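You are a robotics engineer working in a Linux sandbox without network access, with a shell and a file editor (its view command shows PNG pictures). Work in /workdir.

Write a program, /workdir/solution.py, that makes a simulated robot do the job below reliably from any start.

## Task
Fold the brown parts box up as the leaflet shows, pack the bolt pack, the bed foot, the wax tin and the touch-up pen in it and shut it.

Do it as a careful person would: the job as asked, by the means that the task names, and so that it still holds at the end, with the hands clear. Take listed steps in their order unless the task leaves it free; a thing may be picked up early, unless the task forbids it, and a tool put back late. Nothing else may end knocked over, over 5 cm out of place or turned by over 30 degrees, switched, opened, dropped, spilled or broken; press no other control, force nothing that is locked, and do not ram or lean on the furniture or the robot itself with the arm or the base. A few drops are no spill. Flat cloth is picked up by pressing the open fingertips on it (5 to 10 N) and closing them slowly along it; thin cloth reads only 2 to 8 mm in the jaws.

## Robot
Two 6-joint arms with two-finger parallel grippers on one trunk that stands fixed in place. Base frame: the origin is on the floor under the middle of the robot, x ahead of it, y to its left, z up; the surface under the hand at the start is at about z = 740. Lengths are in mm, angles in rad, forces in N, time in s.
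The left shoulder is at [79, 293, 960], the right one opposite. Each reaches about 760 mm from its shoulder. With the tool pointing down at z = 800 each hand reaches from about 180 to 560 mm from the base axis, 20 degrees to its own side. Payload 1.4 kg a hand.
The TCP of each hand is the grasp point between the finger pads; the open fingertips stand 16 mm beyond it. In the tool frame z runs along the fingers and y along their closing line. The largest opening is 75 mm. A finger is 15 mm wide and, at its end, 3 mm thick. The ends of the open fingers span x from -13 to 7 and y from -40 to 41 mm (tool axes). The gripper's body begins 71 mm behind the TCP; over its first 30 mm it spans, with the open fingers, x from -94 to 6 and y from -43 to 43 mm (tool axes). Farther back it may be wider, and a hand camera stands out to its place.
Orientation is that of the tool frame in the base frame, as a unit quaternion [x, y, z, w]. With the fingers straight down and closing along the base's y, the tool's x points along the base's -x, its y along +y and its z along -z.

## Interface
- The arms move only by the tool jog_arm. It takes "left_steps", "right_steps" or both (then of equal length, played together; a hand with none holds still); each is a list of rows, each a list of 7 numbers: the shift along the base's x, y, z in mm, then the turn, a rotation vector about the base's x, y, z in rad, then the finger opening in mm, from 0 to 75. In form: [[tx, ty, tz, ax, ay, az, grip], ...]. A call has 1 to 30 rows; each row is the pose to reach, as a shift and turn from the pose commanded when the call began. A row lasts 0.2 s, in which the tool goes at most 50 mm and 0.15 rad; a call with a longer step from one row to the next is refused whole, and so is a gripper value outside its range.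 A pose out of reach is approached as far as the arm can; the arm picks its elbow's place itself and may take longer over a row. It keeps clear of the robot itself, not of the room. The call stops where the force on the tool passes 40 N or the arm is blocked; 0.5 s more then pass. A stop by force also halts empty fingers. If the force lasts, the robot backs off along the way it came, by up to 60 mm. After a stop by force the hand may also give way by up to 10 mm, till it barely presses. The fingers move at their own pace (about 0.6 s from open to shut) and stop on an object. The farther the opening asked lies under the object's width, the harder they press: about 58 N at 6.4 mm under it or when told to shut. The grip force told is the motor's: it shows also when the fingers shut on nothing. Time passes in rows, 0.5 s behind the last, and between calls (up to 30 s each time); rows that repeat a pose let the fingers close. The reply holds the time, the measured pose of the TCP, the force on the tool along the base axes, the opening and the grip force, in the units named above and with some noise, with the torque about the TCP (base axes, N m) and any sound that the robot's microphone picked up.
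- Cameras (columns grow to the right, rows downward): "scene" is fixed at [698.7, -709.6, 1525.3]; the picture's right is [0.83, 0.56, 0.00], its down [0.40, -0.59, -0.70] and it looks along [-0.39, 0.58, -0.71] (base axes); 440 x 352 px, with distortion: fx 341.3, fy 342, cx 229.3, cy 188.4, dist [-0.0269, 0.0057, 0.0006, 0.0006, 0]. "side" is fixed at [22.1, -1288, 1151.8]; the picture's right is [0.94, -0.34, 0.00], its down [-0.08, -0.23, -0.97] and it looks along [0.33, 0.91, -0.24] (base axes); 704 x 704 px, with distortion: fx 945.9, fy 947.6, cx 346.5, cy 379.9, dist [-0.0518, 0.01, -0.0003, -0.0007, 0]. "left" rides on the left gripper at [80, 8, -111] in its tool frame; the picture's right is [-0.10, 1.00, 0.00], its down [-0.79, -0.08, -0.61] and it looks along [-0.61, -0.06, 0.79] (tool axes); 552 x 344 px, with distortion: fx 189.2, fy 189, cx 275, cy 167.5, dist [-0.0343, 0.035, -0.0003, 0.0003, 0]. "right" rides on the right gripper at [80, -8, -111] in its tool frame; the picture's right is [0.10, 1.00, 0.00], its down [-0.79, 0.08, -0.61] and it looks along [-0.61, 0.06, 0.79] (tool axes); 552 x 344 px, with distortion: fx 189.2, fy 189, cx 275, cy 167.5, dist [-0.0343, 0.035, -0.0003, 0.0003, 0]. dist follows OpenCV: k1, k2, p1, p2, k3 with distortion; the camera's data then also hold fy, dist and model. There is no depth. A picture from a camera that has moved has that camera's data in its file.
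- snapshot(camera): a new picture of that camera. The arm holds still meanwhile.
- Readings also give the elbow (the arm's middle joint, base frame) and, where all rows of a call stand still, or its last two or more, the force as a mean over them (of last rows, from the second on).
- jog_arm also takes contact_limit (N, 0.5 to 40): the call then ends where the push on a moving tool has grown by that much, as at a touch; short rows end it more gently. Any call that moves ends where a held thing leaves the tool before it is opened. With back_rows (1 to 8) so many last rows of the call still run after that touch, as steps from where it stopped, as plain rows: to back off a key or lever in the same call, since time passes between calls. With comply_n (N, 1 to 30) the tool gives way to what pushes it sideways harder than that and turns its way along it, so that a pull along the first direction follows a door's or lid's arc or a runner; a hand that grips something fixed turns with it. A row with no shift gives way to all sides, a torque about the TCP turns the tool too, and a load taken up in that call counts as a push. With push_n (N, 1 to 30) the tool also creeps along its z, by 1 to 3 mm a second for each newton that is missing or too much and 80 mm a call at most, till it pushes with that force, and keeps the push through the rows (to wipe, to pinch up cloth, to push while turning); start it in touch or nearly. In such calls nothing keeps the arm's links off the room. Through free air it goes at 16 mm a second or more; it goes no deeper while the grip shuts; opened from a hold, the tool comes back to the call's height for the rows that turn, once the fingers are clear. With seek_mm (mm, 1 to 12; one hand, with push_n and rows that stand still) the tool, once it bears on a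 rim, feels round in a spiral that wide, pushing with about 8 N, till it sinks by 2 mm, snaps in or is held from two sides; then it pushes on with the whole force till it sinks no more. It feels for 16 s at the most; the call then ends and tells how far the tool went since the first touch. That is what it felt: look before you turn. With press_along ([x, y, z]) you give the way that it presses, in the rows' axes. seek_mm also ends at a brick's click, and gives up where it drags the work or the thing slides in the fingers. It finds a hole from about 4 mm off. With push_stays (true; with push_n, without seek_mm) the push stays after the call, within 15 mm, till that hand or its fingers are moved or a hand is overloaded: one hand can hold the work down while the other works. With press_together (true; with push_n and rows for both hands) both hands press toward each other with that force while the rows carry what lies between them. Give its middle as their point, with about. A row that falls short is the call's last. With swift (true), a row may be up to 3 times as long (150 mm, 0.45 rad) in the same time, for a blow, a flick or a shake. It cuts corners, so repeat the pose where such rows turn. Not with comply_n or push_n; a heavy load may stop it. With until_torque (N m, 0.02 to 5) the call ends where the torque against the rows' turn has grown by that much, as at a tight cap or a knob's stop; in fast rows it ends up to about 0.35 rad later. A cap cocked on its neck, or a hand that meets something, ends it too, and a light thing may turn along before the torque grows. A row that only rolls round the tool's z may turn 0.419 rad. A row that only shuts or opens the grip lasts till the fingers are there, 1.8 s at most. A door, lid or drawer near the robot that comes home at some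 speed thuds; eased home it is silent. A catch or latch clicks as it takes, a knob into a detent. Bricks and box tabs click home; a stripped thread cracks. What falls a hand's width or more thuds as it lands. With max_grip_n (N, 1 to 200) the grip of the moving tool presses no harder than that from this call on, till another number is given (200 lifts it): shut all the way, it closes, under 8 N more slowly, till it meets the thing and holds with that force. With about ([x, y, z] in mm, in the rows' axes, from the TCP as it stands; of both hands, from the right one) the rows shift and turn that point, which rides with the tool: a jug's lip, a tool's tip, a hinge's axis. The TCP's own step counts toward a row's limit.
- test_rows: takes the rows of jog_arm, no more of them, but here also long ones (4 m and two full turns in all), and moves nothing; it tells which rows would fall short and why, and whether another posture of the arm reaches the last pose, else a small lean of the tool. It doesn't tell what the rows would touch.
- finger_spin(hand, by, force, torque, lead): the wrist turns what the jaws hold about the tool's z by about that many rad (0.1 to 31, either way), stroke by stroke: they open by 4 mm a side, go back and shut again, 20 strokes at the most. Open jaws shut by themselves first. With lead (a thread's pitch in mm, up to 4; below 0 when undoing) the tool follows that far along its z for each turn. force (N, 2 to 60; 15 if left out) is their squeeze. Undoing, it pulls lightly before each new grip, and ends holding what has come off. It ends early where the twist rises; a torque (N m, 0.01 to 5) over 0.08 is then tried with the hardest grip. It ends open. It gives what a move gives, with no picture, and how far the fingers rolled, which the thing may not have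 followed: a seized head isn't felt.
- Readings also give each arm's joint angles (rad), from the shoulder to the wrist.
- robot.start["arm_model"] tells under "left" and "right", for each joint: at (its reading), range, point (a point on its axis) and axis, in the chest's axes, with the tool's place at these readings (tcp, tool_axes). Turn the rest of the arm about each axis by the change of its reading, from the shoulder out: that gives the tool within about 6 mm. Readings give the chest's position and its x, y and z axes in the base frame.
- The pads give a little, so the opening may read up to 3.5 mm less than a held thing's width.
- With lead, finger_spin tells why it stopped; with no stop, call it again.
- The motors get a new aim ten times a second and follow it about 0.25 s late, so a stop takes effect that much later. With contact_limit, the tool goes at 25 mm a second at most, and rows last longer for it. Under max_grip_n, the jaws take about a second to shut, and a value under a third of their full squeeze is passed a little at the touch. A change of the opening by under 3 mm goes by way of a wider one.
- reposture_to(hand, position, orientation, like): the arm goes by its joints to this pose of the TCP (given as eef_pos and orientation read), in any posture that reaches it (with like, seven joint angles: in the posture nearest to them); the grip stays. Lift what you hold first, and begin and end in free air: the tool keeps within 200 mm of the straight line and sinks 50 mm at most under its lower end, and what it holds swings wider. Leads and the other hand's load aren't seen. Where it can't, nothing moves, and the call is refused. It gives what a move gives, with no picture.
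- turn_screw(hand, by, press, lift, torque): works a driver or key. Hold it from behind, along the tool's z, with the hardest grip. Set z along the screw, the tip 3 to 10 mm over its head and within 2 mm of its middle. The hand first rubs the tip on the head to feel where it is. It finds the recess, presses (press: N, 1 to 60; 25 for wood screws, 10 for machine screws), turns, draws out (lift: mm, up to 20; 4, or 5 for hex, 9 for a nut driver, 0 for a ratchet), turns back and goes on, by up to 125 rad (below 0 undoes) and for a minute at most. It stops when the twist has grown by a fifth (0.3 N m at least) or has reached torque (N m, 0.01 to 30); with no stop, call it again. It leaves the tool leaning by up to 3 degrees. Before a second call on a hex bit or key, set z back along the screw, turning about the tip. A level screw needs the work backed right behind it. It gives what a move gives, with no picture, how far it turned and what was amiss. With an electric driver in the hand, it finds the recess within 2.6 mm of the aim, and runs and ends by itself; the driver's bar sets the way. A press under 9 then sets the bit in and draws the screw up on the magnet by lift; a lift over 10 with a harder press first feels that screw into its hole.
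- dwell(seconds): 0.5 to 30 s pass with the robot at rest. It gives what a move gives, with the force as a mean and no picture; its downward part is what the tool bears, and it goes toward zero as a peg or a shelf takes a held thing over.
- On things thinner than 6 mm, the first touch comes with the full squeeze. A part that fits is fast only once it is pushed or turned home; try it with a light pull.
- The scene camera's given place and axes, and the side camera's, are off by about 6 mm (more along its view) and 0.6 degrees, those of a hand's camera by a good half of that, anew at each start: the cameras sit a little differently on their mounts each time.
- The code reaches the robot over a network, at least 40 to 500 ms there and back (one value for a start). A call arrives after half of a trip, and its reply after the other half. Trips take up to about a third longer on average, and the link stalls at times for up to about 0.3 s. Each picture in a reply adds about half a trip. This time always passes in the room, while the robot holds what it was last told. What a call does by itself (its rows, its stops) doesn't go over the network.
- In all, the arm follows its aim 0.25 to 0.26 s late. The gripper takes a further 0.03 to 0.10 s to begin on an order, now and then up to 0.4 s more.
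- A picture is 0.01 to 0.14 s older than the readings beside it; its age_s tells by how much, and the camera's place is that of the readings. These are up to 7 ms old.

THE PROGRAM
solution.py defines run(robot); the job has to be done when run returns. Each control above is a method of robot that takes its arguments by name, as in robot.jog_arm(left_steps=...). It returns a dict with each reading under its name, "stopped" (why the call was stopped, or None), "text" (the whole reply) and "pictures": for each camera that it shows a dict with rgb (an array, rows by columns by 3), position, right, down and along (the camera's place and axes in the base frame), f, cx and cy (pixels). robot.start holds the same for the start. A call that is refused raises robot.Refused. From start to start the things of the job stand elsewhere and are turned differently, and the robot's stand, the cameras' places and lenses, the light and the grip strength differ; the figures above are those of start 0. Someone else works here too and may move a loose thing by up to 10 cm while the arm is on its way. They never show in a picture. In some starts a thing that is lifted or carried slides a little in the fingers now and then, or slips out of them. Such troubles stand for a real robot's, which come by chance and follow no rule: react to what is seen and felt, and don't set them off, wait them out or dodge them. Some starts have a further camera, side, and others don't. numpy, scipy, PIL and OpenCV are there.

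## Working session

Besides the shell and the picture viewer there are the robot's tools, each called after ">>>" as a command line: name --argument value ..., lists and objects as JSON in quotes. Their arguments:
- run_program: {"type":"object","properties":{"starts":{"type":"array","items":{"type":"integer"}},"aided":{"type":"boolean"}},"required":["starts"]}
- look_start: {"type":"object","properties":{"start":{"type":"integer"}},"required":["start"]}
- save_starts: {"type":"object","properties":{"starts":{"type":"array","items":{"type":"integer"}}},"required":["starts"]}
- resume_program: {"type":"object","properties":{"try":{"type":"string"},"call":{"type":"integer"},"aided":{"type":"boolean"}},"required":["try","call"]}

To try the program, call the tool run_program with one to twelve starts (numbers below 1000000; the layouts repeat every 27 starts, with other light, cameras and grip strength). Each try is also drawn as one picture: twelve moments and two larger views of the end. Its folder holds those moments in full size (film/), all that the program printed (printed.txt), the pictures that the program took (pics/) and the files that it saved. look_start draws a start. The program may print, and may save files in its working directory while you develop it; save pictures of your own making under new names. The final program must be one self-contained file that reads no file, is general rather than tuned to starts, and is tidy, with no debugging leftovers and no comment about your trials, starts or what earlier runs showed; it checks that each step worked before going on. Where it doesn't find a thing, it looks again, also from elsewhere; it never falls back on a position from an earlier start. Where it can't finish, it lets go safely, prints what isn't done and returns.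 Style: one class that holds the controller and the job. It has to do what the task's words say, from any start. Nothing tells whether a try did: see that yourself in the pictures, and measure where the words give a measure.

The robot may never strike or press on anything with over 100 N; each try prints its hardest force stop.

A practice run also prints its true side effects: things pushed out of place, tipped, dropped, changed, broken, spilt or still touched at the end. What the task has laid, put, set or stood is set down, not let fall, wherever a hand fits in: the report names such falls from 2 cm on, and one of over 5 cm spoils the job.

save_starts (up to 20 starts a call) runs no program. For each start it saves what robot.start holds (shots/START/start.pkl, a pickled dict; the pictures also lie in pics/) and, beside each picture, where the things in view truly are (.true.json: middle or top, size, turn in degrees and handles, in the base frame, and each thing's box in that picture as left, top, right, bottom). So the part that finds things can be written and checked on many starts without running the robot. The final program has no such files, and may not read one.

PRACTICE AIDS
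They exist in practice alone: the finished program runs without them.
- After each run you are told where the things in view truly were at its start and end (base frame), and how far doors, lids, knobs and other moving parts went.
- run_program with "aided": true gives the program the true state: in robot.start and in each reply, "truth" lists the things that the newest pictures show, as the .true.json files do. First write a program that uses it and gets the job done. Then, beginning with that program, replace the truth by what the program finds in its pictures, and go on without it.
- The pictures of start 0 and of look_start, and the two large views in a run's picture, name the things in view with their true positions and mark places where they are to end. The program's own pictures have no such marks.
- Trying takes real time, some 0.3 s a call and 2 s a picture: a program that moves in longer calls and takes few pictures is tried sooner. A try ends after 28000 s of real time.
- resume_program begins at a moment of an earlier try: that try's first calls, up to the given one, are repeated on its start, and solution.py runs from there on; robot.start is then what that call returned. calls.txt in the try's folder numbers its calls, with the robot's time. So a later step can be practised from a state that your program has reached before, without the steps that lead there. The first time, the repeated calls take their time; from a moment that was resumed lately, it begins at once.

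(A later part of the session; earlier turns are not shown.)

```bash
cd /workdir && cat src/view.py src/box.py
```

```text
def nudged(T, step):
    """T moved in its own frame by a turn (degrees) and a shift (mm)."""
    return T @ frame(rotv(np.radians(step[:3])), step[3:6])


def along_line(corners, step):
    """Points spread over a chain of edges, and the direction of the edge at each."""
    points, ways = [], []
    for a, b in zip(corners, corners[1:]):
        count = int(round(np.linalg.norm(b - a) / step))
        points += [a + (b - a) * (i + 0.5) / count for i in range(count)]
        ways += [unit(b - a)] * count
    return np.reshape(points, (-1, 3)), np.reshape(ways, (-1, 3))


class View:
    """A picture together with its camera."""

    def __init__(self, picture):
        self.rgb = cv2.GaussianBlur(np.asarray(picture["rgb"], np.float32), (0, 0), 0.7)
        self.log = np.log(self.rgb + 6)
        warmth = self.log[..., 0] - self.log[..., 2]
        self.traits = np.dstack([np.clip(np.minimum(warmth, 2 - warmth), 0, 0.8), self.log.mean(2)])
        self.hidden = np.zeros(warmth.shape, np.uint8)
        self.camera = self.tool = None
        axes = np.array([picture["right"], picture["down"], picture["along"]]).T
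        self.pose = frame(Rot.from_matrix(axes).as_matrix(), picture["position"])
        self.focal = np.array([picture["f"], picture.get("fy", picture["f"])])
        self.centre = np.array([picture["cx"], picture["cy"]])
        self.dist = np.array(picture.get("dist", [0] * 5), float)

    def project(self, points, pose=None):
        p = apply(inv(self.pose if pose is None else pose), points)
        depth = np.maximum(p[..., 2], 1e-3)
        x, y = np.clip(p[..., 0] / depth, -5, 5), np.clip(p[..., 1] / depth, -5, 5)
        k1, k2, p1, p2, k3 = self.dist
        r = x * x + y * y
        radial = 1 + r * (k1 + r * (k2 + r * k3))
        return self.centre + self.focal * np.stack([x * radial + 2 * p1 * x * y + p2 * (r + 2 * x * x),
                                                    y * radial + p1 * (r + 2 * y * y) + 2 * p2 * x * y], -1)

    def rays(self, pixels):
        flat = (np.reshape(pixels, (-1, 1, 2)) - self.centre) / self.focal
        flat = cv2.undistortPoints(flat, np.eye(3), self.dist)[:, 0]
        return np.c_[flat, np.ones(len(flat))] @ self.pose[:3, :3].T

    def on_level(self, pixels, z):
        """Where the rays of these pixels meet a level plane."""
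        rays = self.rays(pixels)
        return self.pose[:3, 3] + rays * (z - self.pose[2, 3]) / np.minimum(rays[:, 2:], -1e-3)

    def shows(self, pixels, margin=3):
        return ((pixels >= margin) & (pixels < np.array(self.rgb.shape[1::-1]) - 1 - margin)).all(-1)

    @staticmethod
    def sample(image, pixels):
        pixels = np.clip(pixels, -1e3, 1e4).astype(np.float32)
        return cv2.remap(image, pixels[..., 0], pixels[..., 1], cv2.INTER_LINEAR, borderMode=cv2.BORDER_REPLICATE)

    def hide_balls(self, balls):
        depth = apply(inv(self.pose), balls[:, :3])[:, 2]
        balls, depth = balls[depth > 40], depth[depth > 40]
        for pixel, radius in zip(self.project(balls[:, :3]), self.focal[0] * (balls[:, 3] + 8) / depth + 3):
            if abs(pixel).max() < 2000:
                cv2.circle(self.hidden, tuple(int(c) for c in pixel), int(radius), 255, -1)

    def hide_fingers(self, mount, opening):
        mask = np.zeros_like(self.hidden)
        body = [(7, y, z) for y in (-58, 58) for z in (-62, -100)] + [(-60, y, -110) for y in (-60, 60)]
        cv2.fillConvexPoly(mask, cv2.convexHull(self.project(np.array(body), mount).astype(np.int32)), 255)
        for side in (1, -1):
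            root = (np.array([(-40, 0, -70), (6, 26, -72), (6, 28, -57)]) + (0, opening / 2, 0)) * (1, side, 1)
            outline = self.project(np.vstack([finger_outline(side, opening), root]), mount)
            cv2.fillPoly(mask, [outline.round().astype(np.int32)], 255)
        self.hidden |= cv2.dilate(mask, np.ones((9, 9), np.uint8))

    def across(self, points, ways, inner, reach, pose=None):
        """Lines of pixels across edges, from the side of the inner points outwards: pixels, normals, offsets."""
        pixels = self.project(points, pose)
        normals = unit(self.project(points + ways, pose) - pixels + 1e-9)[:, ::-1] * (1, -1)
        normals *= np.where(((self.project(inner, pose) - pixels) * normals).sum(1) > 0, -1, 1)[:, None]
        offsets = np.arange(-reach, reach + 0.01, 0.25)
        return pixels[:, None] + offsets[:, None] * normals[:, None], normals, offsets


def finger_outline(side, opening):
    """The edge of a finger as its own hand's camera sees it, in the tool's frame."""
    corners = [(6, 24.7, -52), (6, 9.6, -16), (6, 6.7, -6), (6, 3, 15.6), (6, 0, 15.6), (-3, 0, 15.6),
               (-10.3, 0, 8), (-18.3, 0, -2), (-37.4, 0, -32)]
    return (np.array(corners) + (0, opening / 2, 0)) * (1, side, 1)


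def camera_mount(view, nominal, opening):
    """The hand camera's true pose in the tool's frame, from where the fingers show in its picture."""
    parts = [along_line(finger_outline(side, opening), 1.5) for side in (1, -1)]
    points, ways = (np.vstack(both) for both in zip(*parts))
    side = np.sign(points[:, 1:2])
    inner = points + np.where(points[:, :1] > 5.9, -side * Y - 0.3 * Z, side * Y)
    step = np.zeros(6)
    for reach in (12, 7, 4, 3, 3):
        lines, normals, _ = view.across(points, ways, inner, reach, nudged(nominal, step))
        profile = view.sample(view.rgb, lines).mean(2)
        rise = profile[:, 8:] - profile[:, :-8]
        found, ok = lines[np.arange(len(lines)), rise.argmax(1) + 4], rise.max(1) > 14

        def misfit(step):
            off = ((view.project(points, nudged(nominal, step)) - found) * normals).sum(1)[ok]
            return np.r_[soften(off, max(0.5, reach / 6)), step / [0.2, 0.2, 0.2, 2, 2, 3.6]]
        step = least_squares(misfit, step).x
    return nudged(nominal, step)


def soften(misfit, scale):
    """Residuals whose squares grow ever more slowly beyond a scale."""
    return np.sign(misfit) * scale * np.sqrt(np.log1p((misfit / scale) ** 2))


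def mirrored(outline):
    return [(-x, y) for x, y in outline[::-1]]


def whole(half):
    return half + mirrored(half)


def blank_panels():
    """Each panel of the flat blank: the panel it hangs on, a point of its crease, the way it points, its outline.

    The origin is the middle of the base, x runs across the blank and y towards the lid.
    """
    panels = {
        "base": (None, (0, 0), Y, whole([(91.5, -96.5), (91.5, 96.7)])),
        "front": ("base", (0, -96.5), -Y, whole([(93, -147.4), (93, -96.5)])),
        "top": ("front", (0, -147.4), -Y, whole([(89.5, -154.3), (89.5, -147.4)])),
        "inner": ("top", (0, -154.3), -Y, whole([(86.5, -201.7), (89.5, -154.3)])),
        "back": ("base", (0, 96.7), Y, whole([(91.5, 96.7), (91.5, 147.6)])),
        "lid": ("back", (0, 147.6), Y, whole([(87, 147.6), (87, 330.7)])),
        "flap": ("lid", (0, 330.7), Y, whole([(82, 330.7), (71.5, 372.7)])),
    }
    for s, mark in ((1, "+"), (-1, "-")):
        for name, parent, (x, y), way, outline in (
                ("side", "base", (91.5, 0), s * X, [(91.5, -93.2), (143, -93.2), (143, 93.2), (91.5, 93.2)]),
                ("front ear", "side" + mark, (118, -93.2), -Y,
                 [(95, -151.8), (132, -151.8), (141.5, -133), (141.5, -93.2), (95, -93.2)]),
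                ("back ear", "side" + mark, (118, 93.2), Y,
                 [(95, 93.2), (141.5, 93.2), (141.5, 131), (132, 150.4), (95, 150.4)]),
                ("wing", "lid", (87, 240), s * X,
                 [(87, 153), (104, 161.5), (118, 177), (130.5, 199), (130.5, 307), (87, 323)])):
            panels[name + mark] = (parent, (s * x, y), way, outline if s > 0 else mirrored(outline))
    return {name: (parent, np.array([*point, 1.5]), way, np.array(outline, float))
            for name, (parent, point, way, outline) in panels.items()}


PANELS = blank_panels()
WIDTH = {name: np.max((outline - point[:2]) @ way[:2]) for name, (_, point, way, outline) in PANELS.items()}
PLACES = {"wing-": (12, -15, 40), "wing+": (-12, 15, -40)}


def fold(pose, angles):
    """For each panel, the map from its place in the flat blank to its place in the room."""
    maps = {None: pose}
    for name, (parent, point, way, _) in PANELS.items():
        angle = angles.get(name, 0)
        maps[name] = maps[parent] @ about(point, (way[1], -way[0], 0), angle) if angle else maps[parent]
    return maps


def panel_gap(balls, T, name):
    """Clearance between spheres and a panel that lies at T."""
    p = apply(inv(T), balls[:, :3])
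    a = PANELS[name][3]
    edge, d = np.roll(a, -1, 0) - a, p[:, None, :2] - a
    along = np.clip((d * edge).sum(2) / (edge * edge).sum(1), 0, 1)
    aside = np.linalg.norm(d - along[..., None] * edge, axis=2).min(1)
    inside = (edge[:, 0] * d[..., 1] > edge[:, 1] * d[..., 0]).all(1)
    return np.hypot(np.where(inside, 0, aside), p[:, 2] - 1.5) - 1.5 - balls[:, 3]


def stand_gap(balls):
    """Clearance between spheres and the robot's own stand."""
    q = balls[:, [0, 2]] - (156, 864)
    return np.min(np.linalg.norm(np.maximum(q, 0), axis=1) + np.minimum(q.max(1), 0) - balls[:, 3])


def panel_hits(T, name, origin, targets):
    """Where, as a share of the way to each target, the rays from an origin pass through a panel; inf if they miss."""
    o, p = apply(inv(T), origin), apply(inv(T), targets)
    share = (1.5 - o[2]) / (p[:, 2] - o[2] + 1e-9)
    a = PANELS[name][3]
    edge, d = np.roll(a, -1, 0) - a, (o[:2] + share[:, None] * (p[:, :2] - o[:2]))[:, None] - a
    inside = (edge[:, 0] * d[..., 1] >= edge[:, 1] * d[..., 0]).all(1)
    return np.where(inside & (share > 0), share, np.inf)


def rim_points():
    """Points along the edges of all panels: the panel, the place, the edge's direction, whether it is a cut edge."""
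    rims = []
    for index, (name, (parent, _, _, outline)) in enumerate(PANELS.items()):
        points, ways = along_line(np.c_[np.vstack([outline, outline[:1]]), np.full(len(outline) + 1, 1.5)], 9)
        beyond = points + 0.5 * np.cross(ways, Z)
        joins = {other: np.isfinite(panel_hits(np.eye(4), other, 1e5 * Z, beyond)) for other in PANELS}
        cut = ~np.any(list(joins.values()), 0)
        keep = ~joins[parent] if parent else np.ones(len(points), bool)
        rims.append((np.full(keep.sum(), index), points[keep], ways[keep], cut[keep]))
    return [np.concatenate(part) for part in zip(*rims)]


RIM_PANEL, RIM, RIM_WAY, RIM_CUT = rim_points()
RIM_OUT = np.cross(RIM_WAY, Z)


def placed(maps, panel, points):
    """Points of the flat blank, each on its panel (by number), in the room."""
    T = np.array([maps[name] for name in PANELS])[panel]
    return np.einsum("nij,nj->ni", T[:, :3, :3], points) + T[:, :3, 3]


def card_edges(view, camera, maps, reach):
    """Look for the edges of the card near where a guess puts them, up to reach (mm) away.

    Gives the number of each point of RIM that is in sight, its place on the blank, the pixel where it was found,
    the edge's normal in the picture and a weight, which is zero where nothing was found.
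    """
    eye = camera[:3, 3]
    middle = placed(maps, RIM_PANEL, RIM)
    way = placed(maps, RIM_PANEL, RIM + RIM_WAY) - middle
    out = placed(maps, RIM_PANEL, RIM + RIM_OUT) - middle
    up = placed(maps, RIM_PANEL, RIM + Z) - middle
    pixel = np.linalg.norm(middle - eye, axis=1, keepdims=True) / view.focal[0]
    aside = unit(np.cross(way, middle - eye))
    aside *= np.where((aside * out).sum(1, keepdims=True) < 0, -1, 1)
    face = np.where((aside * up).sum(1, keepdims=True) < 0, -1.5, 1.5)
    corner = middle + face * up

    def first_hit(targets, skip_own):
        return np.min([np.where(skip_own & (RIM_PANEL == i), np.inf, panel_hits(maps[name], name, eye, targets))
                       for i, name in enumerate(PANELS)], 0)
    outer = np.minimum(first_hit(corner + (2 * pixel + 1) * aside, False),
                       first_hit(corner + (3 * pixel + 4) * aside, False))
    seen = (first_hit(middle - out, True) > 0.995) & (outer > 0.96)
    rim = np.isinf(outer)
    seen &= rim | (abs((aside * out).sum(1)) > 0.2)
    flat = RIM + np.where(rim[:, None], face, 0) * Z
    points = np.where(rim[:, None], corner, middle)
    pixels = view.project(points, camera)
    seen &= view.shows(pixels, 5) & (view.sample(view.hidden, pixels[None])[0] == 0)
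    index = np.flatnonzero(seen)
    if not len(index):
        return index, flat[index], pixels[index], pixels[index], np.zeros(0)
    span = np.clip(reach[index, None] / pixel[index], 2, 26)
    lines, normals, offsets = view.across(points[index], way[index], (points - aside)[index], span.max() + 2, camera)
    sideways = 1.5 * normals[:, None, ::-1] * (1, -1)
    profile = np.mean([view.sample(view.traits, lines + k * sideways) for k in (-1, 0, 1)], 0)
    before, at, after = profile[:, :-12], profile[:, 6:-6], profile[:, 12:]
    lines, offsets = lines[:, 6:-6], offsets[6:-6]
    browner = (before - after)[..., 0] / 0.12
    valley = (np.minimum(before, after) - at)[..., 1]
    shade = (abs(before - after)[..., 1] / 0.06 + np.maximum(valley, 0) / 0.02) * (browner < 2)
    score = np.where(rim[index, None], browner, shade) * (abs(offsets) <= span) * (view.sample(view.hidden, lines) == 0)
    best = (score / (1 + (offsets / span) ** 2)).argmax(1)
    rows = np.arange(len(index))
    found = (score[rows, best] > 1) & (abs(offsets[best]) < span[:, 0] - 0.2)
    return index, flat[index], lines[rows, best], normals, found * np.where(rim[index], 1, 0.5)
```

```bash
cd /workdir && cat src/core.py src/s1_find.py
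```

```text
class Failed(Exception):
    """A step did not work."""


class Job:
    """The controller and the job."""
    FLAWS = {"left": slice(0, 18), "right": slice(18, 36), "scene": slice(36, 42), "side": slice(42, 48)}

    def __init__(self, robot):
        self.robot, self.reply = robot, robot.start
        self.arm = {h: Arm(robot.start["arm_model"][h], np.array([0, 0, 960.0])) for h in HANDS}
        self.aim = {h: self.read(h) for h in HANDS}
        self.grip = {h: self.opening(h) for h in HANDS}
        self.fixed = [camera for camera in ("scene", "side") if camera in robot.start["pictures"]]
        self.flaws, self.flaws_known = np.zeros(48), np.eye(48)
        self.mount = {}
        for h in HANDS:
            view = View(robot.start["pictures"][h])
            self.mount[h] = camera_mount(view, inv(self.read(h)) @ view.pose, self.opening(h))
        self.box, self.angles = None, dict.fromkeys(PANELS, 0.0)
        self.items = {}

    # Readings

    def read(self, h):
        return frame(Rot.from_quat(self.reply[h + "_orientation"]).as_matrix(), self.reply[h + "_eef_pos"])

    def opening(self, h):
        return self.reply[h + "_opening"]

    def corrected(self, h, T, sign=1):
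        """The true pose that goes with a reading, or with sign -1 the reading that goes with a true pose."""
        return twisted(proper(T), sign * self.arm[h].flaws(T) @ self.flaws[self.FLAWS[h]])

    def at(self, h):
        return self.corrected(h, self.read(h))

    def maps(self, box=None, **angles):
        return fold(self.box if box is None else box, {**self.angles, **angles})

    # Seeing

    def look(self, *cameras):
        views = []
        for camera in cameras:
            view = View(self.robot.snapshot(camera=camera)["pictures"][camera])
            view.camera = camera
            if camera in HANDS:
                view.tool = self.read(camera)
                view.flaws = self.arm[camera].flaws(view.tool)
            else:
                view.tool = view.pose
                view.flaws = np.kron(np.eye(2), view.pose[:3, :3]) * (5, 5, 10, 0.5, 0.5, 0.5)
            view.pose = self.camera_pose(view, self.flaws)
            for h in HANDS:
                if h == camera:
                    view.hide_fingers(self.mount[h], self.opening(h))
                else:
                    view.hide_balls(self.arm[h].balls(self.at(h), self.opening(h)))
            views.append(view)
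        return views

    def camera_pose(self, view, flaws, play=0):
        pose = twisted(view.tool, view.flaws @ flaws[self.FLAWS[view.camera]] + play)
        return pose @ self.mount.get(view.camera, np.eye(4))

    def fit(self, views, shift=8, turn=3, lift=0, learn=False, **loose):
        """Fit the box to pictures; the arguments tell how far its place and each crease's angle may be off.

        Gives, for each panel, how many of its edge points were in sight and how many of them were found.
        """
        names, box, angles = list(loose), self.box, dict(self.angles)
        spread = np.r_[shift, shift, lift + 0.3, lift / 3 + 0.1, lift / 2 + 0.1, turn, list(loose.values())]
        own = 48 + len(spread)
        play = [np.repeat([0.8, 0.15], 3) * (1 if view.camera in HANDS else 0.1) for view in views]
        prior = np.eye(own + 6 * len(views))
        prior[:48, :48] = self.flaws_known
        x = np.zeros(len(prior))

        def state(x):
            step = x[48:own] * spread
            return twisted(box, step[:6]), {**angles, **{n: angles[n] + d for n, d in zip(names, step[6:])}}

        def camera(x, i):
            return self.camera_pose(views[i], self.flaws + x[:48], x[own + 6 * i:own + 6 * i + 6] * play[i])
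        steps = 0.01 * np.eye(len(x))
        start = placed(fold(box, angles), RIM_PANEL, RIM)
        doubt = np.sqrt(sum((((placed(fold(*state(steps[k])), RIM_PANEL, RIM) - start) * 100) ** 2).sum(1)
                            for k in range(48, own)) + (100 if learn else 9))
        for share in (2, 1.5, 1.1, 0.8, 0.5, 0.3, 0.2, 0.1, 0.1):
            maps = fold(*state(x))
            varied = {k: fold(*state(x + steps[k])) for k in range(48, own)}
            rows, misses, weights, scales, panels = [], [], [], [], []
            for i, view in enumerate(views):
                pose = camera(x, i)
                index, flat, found, normals, weight = card_edges(view, pose, maps, np.maximum(share * doubt, 3))
                points = placed(maps, RIM_PANEL[index], flat)
                pixels = view.project(points, pose)
                J = np.zeros((len(index), len(x)))
                for k, other in varied.items():
                    J[:, k] = ((view.project(placed(other, RIM_PANEL[index], flat), pose) - pixels) * normals).sum(1)
                for k in [*range(48)[self.FLAWS[view.camera]], *range(own + 6 * i, own + 6 * i + 6)]:
                    J[:, k] = ((view.project(points, camera(x + steps[k], i)) - pixels) * normals).sum(1)
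                pixel = np.linalg.norm(points - pose[:3, 3], axis=1) / view.focal[0]
                noise = np.hypot(0.7, 0.6 / pixel)
                rows.append(100 * J / noise[:, None])
                misses.append(((found - pixels) * normals).sum(1) / noise)
                scales.append(np.maximum(share * doubt[index] / pixel / noise / 5, 0.8))
                weights.append(weight)
                panels.append(RIM_PANEL[index])
            J, miss, weight, scale, panel = map(np.concatenate, (rows, misses, weights, scales, panels))
            step = np.zeros(len(x))
            for widen in (4, 2, 1, 1, 1):
                trust = weight ** 2 / (1 + ((miss - J @ step) / (widen * scale)) ** 2) ** 2 / scale
                known = prior + J.T @ (trust[:, None] * J)
                step = np.linalg.solve(known, J.T @ (trust * miss) - prior @ x)
            x += step
        self.box, self.angles = state(x)
        for i, view in enumerate(views):
            view.pose = camera(x, i)
        if learn:
            self.flaws, self.flaws_known = self.flaws + x[:48], np.linalg.inv(np.linalg.inv(known)[:48, :48])
        good = (weight > 0) & (abs(miss - J @ step) < 2)
        return {name: (int((panel == i).sum()), int(good[panel == i].sum())) for i, name in enumerate(PANELS)}

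    # Moving

    def move(self, paths, grip=None, speed=20, spin=0.1, hold=0, rows=False, **options):
        """Lead each hand through its list of true poses, all lists in step. Gives whether nothing stopped them."""
        paths = {h: [self.corrected(h, T, -1) for T in np.reshape(paths.get(h, []), (-1, 4, 4))] or [self.aim[h]]
                 for h in HANDS}
        grips = {h: np.atleast_1d((grip or {}).get(h, self.grip[h])) for h in paths}
        if rows:
            speed, spin, options["swift"] = 140, 0.44, True
        rows, last = [], {h: self.aim[h] for h in paths}
        for k in range(max(map(len, paths.values()))):
            goal = {h: path[min(k, len(path) - 1)] for h, path in paths.items()}
            self.grip.update({h: float(grips[h][min(k, len(grips[h]) - 1)]) for h in paths})
            ways = [np.linalg.norm(twist_to(last[h], goal[h]).reshape(2, 3), axis=1) for h in paths]
            count = int(np.max(np.array(ways) / (speed, np.degrees(spin)))) + 1
            rows += [{h: (blend(last[h], goal[h], (i + 1) / count), self.grip[h]) for h in paths} for i in range(count)]
            last = goal
        rows += rows[-1:] * hold
        self.heard = ""
        for i in range(0, len(rows), 30):
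            batch = rows[i:i + 30]
            steps = {h + "_steps": [self.row(h, *row[h]) for row in batch] for h in paths}
            self.reply = self.robot.jog_arm(**steps, **options)
            self.heard += self.reply["text"]
            for h in paths:
                short = self.reply["stopped"] or h + " hand out of reach" in self.reply["text"]
                self.aim[h] = self.read(h) if short else batch[-1][h][0]
            if self.reply["stopped"] and "left the tool" not in self.reply["text"]:
                raise Failed("a hand met something")
            if self.reply["stopped"] or "out of reach" in self.reply["text"]:
                return False
        return True

    def row(self, h, T, grip):
        twist = twist_to(self.aim[h], T)
        return [*map(float, twist[:3]), *map(float, np.radians(twist[3:])), grip]

    def fingers(self, h, opening):
        self.move({h: []}, {h: opening})
        return self.opening(h)

    def settle(self, h, goal, within=1.5, tries=3):
        """Work the friction's lag out of a hand that is in free air."""
        for _ in range(tries):
            miss = twist_to(self.at(h), proper(goal))
            if np.linalg.norm(miss[:3]) < within or np.linalg.norm(miss[:3]) > 15:
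                break
            self.move({h: twisted(self.corrected(h, self.aim[h]), 0.8 * miss)}, speed=3)

    def enter(self, h, goal, last):
        """Go to a pose along the fingers, and work the lag out before the last stretch."""
        self.move({h: withdrawn(goal, last)}, speed=12)
        self.settle(h, withdrawn(goal, last), 2.5)
        self.move({h: shifted(self.corrected(h, self.aim[h]), last * goal[:3, 2])}, speed=10)

    def room(self, h, T, opening, maps, other):
        """How much more clearance than it needs a hand's arm has at a pose."""
        reach = self.arm[h].solve(T)[1]
        if reach < 0.02:
            return 1000 * (reach - 0.02)
        balls = self.arm[h].balls(T, opening)
        rooms = [stand_gap(balls) - 8, np.min(balls[:, 2] - balls[:, 3]) - TABLE - 10, gap(balls, other) - 30]
        rooms += [gap(balls, np.array([[*place[:2], TABLE, 50]])) for place in self.items.values()]
        if maps:
            near = balls[np.linalg.norm(balls[:, :3] - self.box[:3, 3], axis=1) < 450]
            rooms += [panel_gap(near, maps[name], name).min() - 12 for name in PANELS if len(near)]
        return min(rooms)

    def travel(self, h, goal, opening=None):
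        """Take a hand through free air to a pose, by a way that is clear of everything known."""
        arm, o = self.arm[h], other_hand(h)
        opening = self.grip[h] if opening is None else opening
        other = np.vstack([self.arm[o].balls(T, self.opening(o)) for T in (self.at(o), self.aim[o])])
        maps, wide = None if self.box is None else self.maps(), max(opening, self.opening(h))
        ends = [self.corrected(h, self.aim[h]), proper(goal)]
        (first, _), (last, reach) = (arm.solve(T) for T in ends)
        if reach < 0.005:
            raise Failed(f"the {h} hand cannot reach far enough")
        slack = [min(0, self.room(h, T, wide, maps, other)) - 1 for T in ends]

        def poses(vias):
            stops = [first, *vias, last]
            return [arm.chain(a + (b - a) * s)[2] for a, b in zip(stops, stops[1:])
                    for s in np.linspace(0, 1, int(abs(b - a).max() / 0.06) + 2)[1:]]

        def clear(path):
            for T in path[len(path) // 2::4] + path:
                allowed = min([0] + [s for s, end in zip(slack, ends) if np.linalg.norm(twist_to(T, end)) < 35])
                if self.room(h, T, wide, maps, other) < allowed:
                    return False
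            return True

        def ways():
            yield []
            chance = np.random.default_rng(0)
            for size in np.linspace(30, 200, 250):
                vias = []
                for share in sorted(chance.choice([0, 0.3, 0.5, 0.7, 1], chance.integers(1, 4), replace=False)):
                    T = arm.chain(first + share * (last - first))[2]
                    wander = chance.normal(size=6) * size * (0.4, 0.4, 0.3, 0.1, 0.1, 0.1)
                    vias.append(arm.solve(twisted(shifted(T, size * (0.6 * Z - 0.3 * T[:3, 2])), wander)))
                if all(reach > 0.05 for _, reach in vias):
                    yield [q for q, _ in vias]
        for vias in ways():
            path = poses(vias)
            if clear(path):
                if not self.move({h: path[:-1] + [goal]}, {h: opening}, speed=45, spin=0.14):
                    raise Failed(f"the {h} hand was stopped on its way")
                return
        raise Failed(f"the {h} hand found no clear way")

    # Finding the blank

    def guess_blank(self, views):
        """Match the flat blank's outline with what is card-coloured on the table."""
        cell = 5
        grid = np.stack(np.meshgrid(np.arange(0, 950, cell), np.arange(-750, 750, cell), [TABLE], indexing="ij"), -1)
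        grid, votes = grid[:, :, 0], 0
        for view in views:
            pixels = view.project(grid)
            seen = view.shows(pixels) & (view.sample(view.hidden, pixels) == 0)
            warmth = view.sample(view.traits, pixels)[..., 0]
            middle = seen & (abs(grid[..., 0] - 500) < 150)
            if middle.sum() > 100:
                votes = votes + seen * np.where(warmth > np.percentile(warmth[middle], 30) + 0.28, 1.0, -1.0)
        best = (-np.inf, None)
        for yaw in range(0, 360, 3):
            shape = np.zeros((165, 165), np.uint8)
            for _, _, _, outline in PANELS.values():
                corners = (outline @ rot(Z, yaw)[:2, :2].T)[:, ::-1] / cell + 82
                cv2.fillConvexPoly(shape, (16 * corners).astype(np.int32), 1, shift=4)
            pattern = 2.0 * shape - cv2.dilate(shape, np.ones((11, 11), np.uint8))
            score = cv2.filter2D(votes, -1, pattern, borderType=cv2.BORDER_CONSTANT)
            if score.max() > best[0]:
                best = score.max(), frame(rot(Z, yaw), grid.reshape(-1, 3)[score.argmax()])
        self.box = best[1] if best[1][0, 0] > 0 else best[1] * (-1, 1, 1, 1)

    def gaze(self, h, lean, camera, target, distance=170):
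        """A pose to look at a place on the table from; y counts towards the hand's own side."""
        own = (1, 1 if h == "left" else -1, 1)
        return tool(np.multiply([*lean, -1], own), np.multiply([*camera, 0], own),
                    np.multiply([*target, TABLE], own), (-10, 0, distance))

    def rest(self, h):
        self.travel(h, self.gaze(h, (0.15, -0.5), (-1, 1), (400, 130), 250), 75)

    def survey(self):
        """Find the blank, and learn from pictures of it how far the arms and cameras are off."""
        views = self.look(*self.fixed, *HANDS)
        for h in sorted(HANDS, key=lambda h: abs(self.at(h)[1, 3])):
            self.rest(h)
        for h in HANDS:
            for pose in (((0, -0.8), (0, 1), (380, -20)), ((0.6, -0.6), (0.5, 1), (500, 20)),
                         ((0.1, -0.1), (-1, 0.3), (370, 110)), ((0.7, -0.2), (-1, -0.6), (460, 90))):
                self.travel(h, self.gaze(h, *pose))
                views += self.look(h)
            self.rest(h)
        views += self.look(*self.fixed, *HANDS)
        self.guess_blank(views)
        self.fit(views, learn=True)
```

```bash
cd /workdir && cat src/s2_fold.py
```

```text
    # Folding a panel with one hand

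    def astride(self, name, style, roll, out=0, up=0, back=0, box=None):
        """A pose with a finger to either side of a panel's crease, rolled about the crease.

        The style holds the hand, the side of its camera, its lean along the crease and its place along it.
        The fingertips stand out and up from the crease in the rolled axes, and back from it on the parent panel.
        """
        _, camera, lean, along = style
        parent, point, way, _ = PANELS[name]
        axis = np.cross(way, Z)
        R = rot(axis, roll)
        tips = point + along * axis - back * way + R @ (out * way + (up + 7 * abs(sind(lean))) * Z)
        return self.maps(box)[parent] @ tool(R @ (axis * sind(lean) - Z * cosd(lean)), camera * axis, tips, (-1, 0, 16))

    def loaded(self, h, T, place, force, moment=(0, 0, 0)):
        """What to command for a hand at T to push at a place in the room."""
        return self.arm[h].loaded(T, apply(inv(T), place), force, moment)

    def crease(self, name, along=0):
        """A point of a panel's crease, the axis that folds it and the way in which it lies when flat."""
        parent, point, way, _ = PANELS[name]
        T = self.maps()[parent]
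        return apply(T, point + along * np.cross(way, Z)), np.cross(T[:3, :3] @ way, T[:3, 2]), T[:3, :3] @ way

    def margin(self, h, T, opening, maps, force, touched=(), other=None):
        """The least margin of an arm that stands at a pose and pushes with a force, only its fingers near the card."""
        arm = self.arm[h]
        reach = 200 * (arm.solve(T)[1] - 0.07)
        if reach < 0:
            return reach - 100
        balls, pressed = arm.balls(T, opening), arm.loaded(T, (0, 0, 16), force)
        bulk, aimed = balls[balls[:, 3] > 5], arm.balls(pressed, opening)
        margins = [reach, 200 * (arm.solve(pressed)[1] - 0.06), np.min(bulk[:, 2] - bulk[:, 3]) - TABLE - 5,
                   stand_gap(balls) - 8, stand_gap(aimed) - 4]
        if other is not None:
            margins += [gap(balls, other[0]) - 20, gap(aimed, other[1]) - 30]
        if min(margins) >= 0:
            margins += [panel_gap(bulk, maps[name], name).min() - 7 for name in PANELS if name not in touched]
        return min(margins)

    def workable(self, *stand):
        return self.margin(*stand) >= 0

    def stance(self, h, liked, stands, beside=()):
        """The orientation nearest to a liked one in which a hand has room in all the stands that a task needs."""
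        o = other_hand(h)
        other = [np.vstack([self.arm[o].balls(T, self.opening(o)) for T in (now, *beside)])
                 for now in (self.at(o), self.aim[o])]
        best = (-np.inf, None)
        for turn in TURNS:
            R, cost, least = rot(X, turn[0]) @ rot(Y, turn[1]) @ liked @ rot(Z, turn[2]), turn[3] / 6, 15
            if least - cost < best[0]:
                break
            for stand in stands(R):
                least = min(least, self.margin(h, *stand, other))
                if least < 0 or least - cost < best[0]:
                    break
            else:
                best = least - cost, R
        if best[1] is None:
            raise Failed(f"the {h} hand has no room")
        self.pr('stance',h,f'{best[0]:.0f}','z',fmt(best[1][:,2],1),'cam',fmt(best[1][:,0],1))
        return best[1]

    def best_style(self, name, hands, fits, low, high):
        """The style in which a hand can roll about a crease farthest, and the ends of that roll."""
        options = []
        for style in product(hands, (1, -1), (0, -15, 15, -30, 30, -45, 45), PLACES.get(name, (0, -45, 45))):
            ends = [list(takewhile(lambda roll: fits(style, roll), rolls))
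                    for rolls in (np.linspace(10, low, 5), np.linspace(10, high, 13))]
            if all(ends):
                lo, hi = ends[0][-1], ends[1][-1]
                options.append((hi - 2 * lo - abs(style[2]) / 6 - abs(style[3]) / 30, style, lo, hi))
        if not options:
            raise Failed(f"no hand can reach the {name}")
        return max(options)[1:]

    def pry(self, name, hands):
        """Pin the card at a crease with one finger, catch the panel's edge with the other and roll it up."""
        width, start = WIDTH[name], max(self.angles[name], 0)
        flat, depth, span = start < 5, width * sind(start), width * cosd(start)
        steps = 2 if flat else min(int((70.5 - span) / 3.2), 6)
        back = 3.2 * steps - 2.4
        wide, tilt = min(back + span + 14, 75), -np.degrees(3.2 / (back + span))

        def fits(style, roll):
            T = self.astride(name, style, roll, span / 2, 1.5)
            return (self.workable(style[0], T, span + 10, self.maps(**{name: start + roll}), -PRESS * Z, [name])
                    and self.arm[style[0]].solve(withdrawn(T, 70))[1] > 0.06)

        def pose(roll, opening, behind, press=0, twist=0, drag=0.28):
            T = self.astride(name, style, roll, opening / 2, 1.5, behind)
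            return self.loaded(h, T, point - behind * way, -press * (Z + drag * way), twist * axis)
        style, lo, top = self.best_style(name, hands, fits, tilt, 33 if flat else 45)
        self.pr('pry',name,style,lo,top)
        h, (point, axis, way) = style[0], self.crease(name, style[3])
        first = wide - span - 7
        self.travel(h, withdrawn(pose(tilt, wide, first), 35 + depth), wide)
        self.move({h: withdrawn(pose(tilt, wide, first), 8)}, speed=12)
        self.settle(h, withdrawn(pose(tilt, wide, first), 8), 1)
        self.move({h: [shifted(pose(tilt, wide, first), -2 * Z),
                       pose(tilt, wide, first, PRESS, -0.4 * wide * PRESS, 0)]}, speed=8)
        self.move({h: pose(tilt, span + back, back, PRESS, -0.4 * span * PRESS)}, {h: span + back - 2}, hold=1)
        rolls = np.r_[tilt + 3, tilt + 6, np.linspace(tilt + 9, top, 7)] if flat else np.linspace(tilt, top, 7)[1:]
        behind = back - 3.2 * np.minimum(np.arange(len(rolls)) // (1 + flat) + 1, steps)
        self.move({h: [pose(roll, span + b, b, PRESS * (1 - roll / 200), CREASE * min((roll - tilt) / 15, 1))
                       for roll, b in zip(rolls, behind)]}, {h: span + behind - 2}, speed=45, spin=0.145, rows=not flat)
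        self.snap(h); self.st(f'rolled',h)
        self.move({h: pose(top - 10, span + 14, 0, 4)}, {h: wide}, hold=1)
        self.move({h: [pose(15, wide, 2), withdrawn(pose(15, wide, 2), 65)]})

    def around(self, name, style, roll, shut=0):
        """The pose and opening of fingers that have shut by some share on a panel, the outer one clear of the table."""
        width, skew = WIDTH[name], roll + 90 - self.angles[name]
        spare = np.interp(skew, (10, 35), (21, 12))
        inner, outer = (1 - shut) * np.array([min(20 * sind(skew), width * sind(skew)) - spare,
                                              max(width * sind(skew), 0) + spare])
        up = max(width * cosd((1 - shut) * skew) - 26, (2 - outer * sind(roll)) / cosd(roll))
        return self.astride(name, style, roll, (inner + outer) / 2, up), outer - inner

    def can_pinch(self, name, style, roll):
        T, opening = self.around(name, style, roll)
        return all(self.workable(style[0], withdrawn(T, by), opening, self.maps(), -Z, [name]) for by in (0, 55))

    def pinch(self, name, style, roll):
        """Pinch a panel that stands up a little, which turns it into line with the fingers."""
        h = style[0]
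        T, opening = self.around(name, style, roll)
        self.travel(h, withdrawn(T, 55), opening)
        self.enter(h, T, 36)
        self.settle(h, T)
        poses, openings = zip(*(self.around(name, style, roll, shut) for shut in np.linspace(0, 1, 7)[1:]))
        self.move({h: poses}, {h: openings}, hold=2)
        self.snap(h); self.st('pinched',h)
        if self.opening(h) < 1:
            raise Failed(f"the fingers missed the {name}")
        return WIDTH[name] - 26

    def bend(self, name, hands, goal=152):
        """Turn a panel far over its crease, since it will spring back."""
        def fits(style, roll):
            T = self.astride(name, style, roll, 0, WIDTH[name] - 26)
            return (self.workable(style[0], T, 3, self.maps(**{name: roll + 90}), -8 * Z, [name])
                    and (roll > 0 or self.can_pinch(name, style, roll)))
        style, lo, hi = self.best_style(name, hands, fits, np.clip(self.angles[name] - 90, -30, -10), goal - 90)
        self.pr('bend',name,style,lo,hi)
        h, (point, axis, _) = style[0], self.crease(name, style[3])
        held = self.pinch(name, style, lo)
        rolls = np.linspace(lo + 10, hi, 12)
        loads = np.interp(rolls, (36, 48), (1, 2.6 if "side" in name else 1))
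        self.move({h: [self.loaded(h, self.astride(name, style, roll, 0, held), point, -3 * load * Z, load * CREASE * axis)
                       for roll, load in zip(rolls, loads)]})
        self.snap(h); self.st('bent',h)
        self.robot.dwell(seconds=HOLD)
        self.snap(h); self.st('held',h)
        rest = max(SET * (hi + 90) - 90, lo)
        self.move({h: [self.astride(name, style, roll, 0, held) for roll in np.linspace(hi, rest, 10)]})
        self.move({h: withdrawn(self.astride(name, style, rest, 0, held), 3)}, {h: 30}, hold=1)
        self.move({h: withdrawn(self.astride(name, style, rest, 0, held), 50)})

    def pin(self, h, spot, lean=(0, -0.5), camera=(-1, 0), press=PRESS, beside=()):
        """Hold the box down with a fingertip."""
        place, maps = apply(self.box, (*spot, 5)), self.maps()
        R = self.stance(h, self.fingertip(h, place, lean, camera)[:3, :3], lambda R: [
            (tip_at(R, place), 0, maps, -press * Z, ()), (withdrawn(tip_at(R, place), 70), 0, maps, -Z, ())], beside)
        T = tip_at(R, place)
        self.travel(h, withdrawn(T, 70), 0)
        self.move({h: shifted(T, 7 * Z)})
        self.settle(h, shifted(T, 7 * Z))
        self.move({h: [self.arm[h].loaded(shifted(T, -3 * Z), (0, 0, 16), -f * Z) for f in np.linspace(0, press - 2, 5)]}, speed=12)

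    def unpin(self, h):
        T = self.at(h)
        self.move({h: [T, withdrawn(T, 80)]})

    def touching(self, name, R, spot, angles, opening=0):
        """The pose, turned as R, in which the fingers touch a panel from outside with their tip over a spot of it."""
        panel = self.maps(**angles)[name]
        balls = hand_balls(opening)
        T = tip_at(R, apply(panel, (*spot, -50)))
        for _ in range(6):
            T = shifted(T, panel[:3, 2] * panel_gap(np.c_[apply(T, balls[:, :3]), balls[:, 3]], panel, name).min())
        return T

    def fingertip(self, h, place, lean=(0.25, -0.3), camera=(-1, 0.6)):
        """A pose with the shut fingers' tip at a place; y counts towards the hand's own side."""
        own = (1, 1 if h == "left" else -1, 1)
        return tool(np.multiply([*lean, -1], own), np.multiply([*camera, 0], own), place)

    def slide(self, goal, spots):
        """Push the box over the table with a fingertip of each hand pressed on it."""
        turns = {}

        def tips(box, back=0):
            return {h: withdrawn(tip_at(R, apply(box, (*spots[h], 4))), back) for h, R in turns.items()}

        def pressed(poses, drag):
            return {h: self.arm[h].loaded(T, (0, 0, 16), drag.get(h, 0) - 8 * Z) for h, T in poses.items()}
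        for h, spot in spots.items():
            turns[h] = self.stance(h, self.fingertip(h, Z)[:3, :3], lambda R: (
                (withdrawn(tip_at(R, apply(box, (*spot, 4))), back), 0, self.maps(box), -8 * Z, ())
                for box in (self.box, goal) for back in (0, 60)))
            self.travel(h, tips(self.box, 60)[h], 0)
        self.move(tips(self.box, 6))
        first, last = tips(self.box), tips(goal)
        self.move(pressed(first, {}), speed=6)
        grips = {h: apply(inv(self.box) @ self.at(h), (0, 0, 16)) for h in spots}
        drag = {h: last[h][:3, 3] - first[h][:3, 3] for h in spots}
        drag = {h: 3 * d / (np.linalg.norm(d) + 3) for h, d in drag.items()}
        path = [pressed(tips(blend(self.box, goal, s)), drag) for s in np.linspace(0.1, 1, 10)]
        self.move({h: [poses[h] for poses in path] for h in spots}, speed=15)
        for _ in range(4):
            miss = {h: (apply(goal, grips[h]) - apply(self.at(h), (0, 0, 16))) * (1, 1, 0) for h in spots}
            if max(map(np.linalg.norm, miss.values())) < 4:
                break
            self.move({h: shifted(self.corrected(h, self.aim[h]), miss[h]) for h in spots}, speed=5)
        self.move({h: shifted(self.at(h), 3 * Z) for h in spots})
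        self.box = goal
        self.move(tips(goal, 60))

    def turn_ear(self, name, h, goal=138):
        """Pinch an ear from above and turn it in, while the other hand pins the box."""
        side, point, way, _ = PANELS[name]
        up, o, start = PANELS[side][2], other_hand(h), self.angles[name]
        other = [self.arm[o].balls(T, self.opening(o)) for T in (self.at(o), self.aim[o])]

        def maps(angle, first=False):
            return self.maps(**{side: max(self.angles[side], 78) if first else 88, name: angle})

        def fits(grasp, angle, first=False):
            m = maps(angle, first)
            return all(self.workable(h, withdrawn(m[name] @ grasp, by), 30 * first, m, -Z, [name], other)
                       for by in ((0, 40) if first else (0,)))
        options = []
        for camera, lean in product((1, -1), (0, -10, -20, -30, 10)):
            grasp = tool(way * sind(lean) - up * cosd(lean), camera * way, point + 28 * way)
            lo = next((a for a in start + np.arange(0, 26, 5) if fits(grasp, a, True)), None)
            if lo is not None:
                hi = max(takewhile(lambda a: fits(grasp, a), np.linspace(lo, goal, 17)), default=lo)
                options.append((hi - lo / 2 - abs(lean) / 10, camera, lean, lo, hi, grasp))
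        if not options:
            raise Failed(f"the {h} hand cannot reach the {name}")
        *_, lo, hi, grasp = max(options)
        self.pr('ear',name,max(options)[1:5])
        T = maps(lo, True)[name] @ grasp
        self.travel(h, withdrawn(T, 50), 40 + lo - start)
        self.enter(h, T, 34)
        self.settle(h, T)
        self.fingers(h, 0)
        self.snap(h); self.st('pinched',h)
        axis = self.crease(name)[1]
        self.move({h: [self.arm[h].loaded(maps(a)[name] @ grasp, (0, 0, 0), -np.interp(a, (50, 90), (2, 9)) * Z, 100 * axis)
                       for a in np.linspace(lo + 8, hi, 20)]}, spin=0.145)
        self.robot.dwell(seconds=HOLD)
        self.snap(h); self.st('turned',h)
        self.move({h: [maps(a)[name] @ grasp for a in np.linspace(hi, SET * hi, 10)]}, spin=0.145)
        self.fingers(h, 24)
        self.move({h: withdrawn(maps(SET * hi)[name] @ grasp, 45)})

    def sharpen(self, name, hands, goal=168):
        """Press a standing panel nearly flat on its parent with one finger, while the other pins the parent."""
        width, start = WIDTH[name], self.angles[name]
        back = min(width + 12, 68 - width * cosd(start))
        reach = min(width - 11, 0.62 * back)
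        top = np.degrees(np.arcsin(reach / back))

        def fits(style, roll):
            T = self.astride(name, style, roll, back / 2, 1.5, back)
            return (self.workable(style[0], T, back, self.maps(), -PRESS * Z, [name])
                    and self.arm[style[0]].solve(withdrawn(T, 70))[1] > 0.06)

        def pose(roll, opening, press=0, twist=0, behind=back):
            T = self.astride(name, style, roll, opening / 2, 1.5, behind)
            return self.loaded(h, T, point - behind * way, -press * Z, twist * axis)
        style, lo, hi = self.best_style(name, hands, fits, 0, top)
        self.pr('sharpen',name,style,lo,hi)
        h, (point, axis, way) = style[0], self.crease(name, style[3])
        self.travel(h, withdrawn(pose(0, 75), 65), 75)
        self.move({h: withdrawn(pose(0, 75), 8)}, speed=12)
        self.settle(h, withdrawn(pose(0, 75), 8), 1)
        self.move({h: [shifted(pose(0, 75), -2 * Z), pose(0, 75, PRESS)]}, speed=8)
        steps = [(roll, back * cosd(roll) + 2) for roll in (0, 0.6 * top, top)]
        for angle in np.linspace(90 + top, goal, 5)[1:]:
            x, z = back + reach * cosd(angle), reach * sind(angle)
            steps.append((np.degrees(np.arctan2(z, x)), np.hypot(x, z)))
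        for roll, opening in steps:
            self.move({h: pose(roll, opening, PRESS)}, {h: opening})
            self.snap(h); self.st(f'sh {roll:.0f} {opening:.0f}',h)
        self.move({h: withdrawn(pose(10, 75, behind=back - 3), 6)}, {h: 75}, speed=12)
        self.move({h: withdrawn(pose(5, 75, behind=back - 3), 65)})

    def front_maps(self, front, curl):
        top = min(0.78 * curl, 100)
        return self.maps(front=front, top=top, inner=curl - top)

    def lift_front(self, h):
        """Lead the front wall up by the inner wall, while the other hand pins the base."""
        style = (h, 1, 0, 0)
        held = self.around("inner", style, -45)[2]
        grasp = inv(self.maps(inner=45)["inner"]) @ self.astride("inner", style, -45, 0, held)

        def pose(front, push=0):
            maps = self.maps(front=front, top=0, inner=max(45 - front, 20))
            return self.arm[h].loaded(maps["inner"] @ grasp, (0, 0, 16), push * maps["front"][:3, 2])
        self.pin(other_hand(h), (0, 35), beside=[pose(62, 4)])
        chk(self,h)
        self.pinch("inner", style, -45)
        self.move({h: [pose(front, 4) for front in np.linspace(8, 62, 10)]})
        self.snap(h); self.st('lifted',h)
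        self.move({h: [pose(front) for front in np.linspace(55, 30, 5)]})
        self.fingers(h, 30)
        self.move({h: withdrawn(pose(30), 50)})
        self.unpin(other_hand(h))

    def crease_top(self, h):
        """Pinch the inner wall together with the wall's top and bend both over the front wall."""
        axis = self.crease("front")[1]

        def pose(front, top, load=0):
            maps = self.maps(front=front, top=top)
            T = maps["top"] @ tool(Y, -X, (0, -148.5, 1.5))
            return self.arm[h].loaded(T, (0, 0, 16), -8 * load * Z, load * CREASE * axis)
        front = self.angles["front"]
        top = max(self.angles["top"] + self.angles["inner"], 45 - front)
        self.travel(h, withdrawn(pose(front, top), 75), 24)
        self.move({h: pose(front, top)}, speed=12)
        self.settle(h, pose(front, top))
        self.fingers(h, 0)
        self.snap(h); self.st('deep',h)
        self.move({h: [pose(22, angle, min((angle - top) / 20, 1)) for angle in np.linspace(top + 10, 112, 12)]})
        self.snap(h); self.st('curled',h)
        self.move({h: [pose(front, angle) for angle in np.linspace(100, 62, 6)]})
        self.fingers(h, 36)
        self.move({h: withdrawn(pose(front, 62), 75)})

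    def roll_over(self, h):
        """Roll the inner wall over the front ears with one finger and squeeze it home against the other."""
        rest = self.angles["top"] + self.angles["inner"]

        def raising(front, opening=75):
            wall = self.maps(front=front)["front"]
            R = self.box[:3, :3] @ rot(X, 60)
            outer = apply(wall, (0, -140, 0))
            T = tool(-R[:, 2], -R[:, 0], outer + opening / 2 * R[:, 1])
            push = 5 * np.clip((front - self.angles["front"]) / 35, 0, 1)
            return T, self.loaded(h, T, outer, push * (wall[:3, 2] + 0.2 * wall[:3, 1])), opening

        def rolling(front, curl):
            maps, (foot, axis, way) = self.front_maps(front, curl), self.crease("front")
            inner, outer = apply(maps["inner"], (0, -189, 0)), apply(maps["front"], (0, -139, 0))
            across = unit(inner - outer) if inner[2] > outer[2] else -way
            opening = (inner - outer) @ across
            T = tool(np.cross(axis, across), -self.box[:3, 0], inner - opening / 2 * across)
            roll = 8.5 * np.clip((curl - rest) / 55, 0, 1) * maps["inner"][:3, 2]
            back = (0.65 * CREASE - np.cross(inner - foot, roll) @ axis) / 46 * maps["front"][:3, 2]
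            ears = -2 * np.clip((front + curl - 150) / 30, 0, 1) * Z
            return T, self.loaded(h, T, foot, roll + back + ears, 0.65 * CREASE * axis), opening
        self.pin(other_hand(h), (0, 35), press=20, beside=[rolling(88, 180)[1]])
        chk(self,h)
        foot, axis, way = self.crease("front")
        T, _, opening = raising(self.angles["front"] - 12)
        self.travel(h, withdrawn(T, 70), opening)
        self.move({h: [T] + [raising(front)[1] for front in np.linspace(self.angles["front"], 55, 5)]}, speed=10)
        trim = 0
        for T, aim, opening in [raising(70), raising(78), raising(78, 52)] + [rolling(*step) for step in (
                (77, 72), (77, 84), (77, 96), (77, 108), (78, 120), (80, 135), (83, 150), (86, 165), (88, 180))]:
            for _ in range(3):
                self.move({h: shifted(aim, trim * way)}, {h: opening if abs(opening - self.grip[h]) > 3 else self.grip[h]}, speed=10)
                miss = apply(T, (0, 0, 16)) - apply(self.at(h), (0, 0, 16))
                trim = np.clip(trim + miss @ way, -25, 25)
                if abs(miss @ way) < 2:
                    break
            self.snap(h); self.st(f'ro want {fmt(apply(inv(self.box)@T,(0,0,16))[1:])} {opening:.0f} trim {trim:.0f}',h)
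            if miss[2] < -22:
                raise Failed("the inner wall did not go down")
        self.fingers(h, 0)
        for lean in (0, -5, 5, 0):
            self.move({h: self.loaded(h, about(foot, axis, -lean) @ T, foot, -14 * Z, CREASE * axis)}, speed=3)
            self.snap(h); self.st(f'rock {lean}',h)
        self.move({h: self.at(h)})
        self.fingers(h, 35)
        self.move({h: withdrawn(T, 80)})
```

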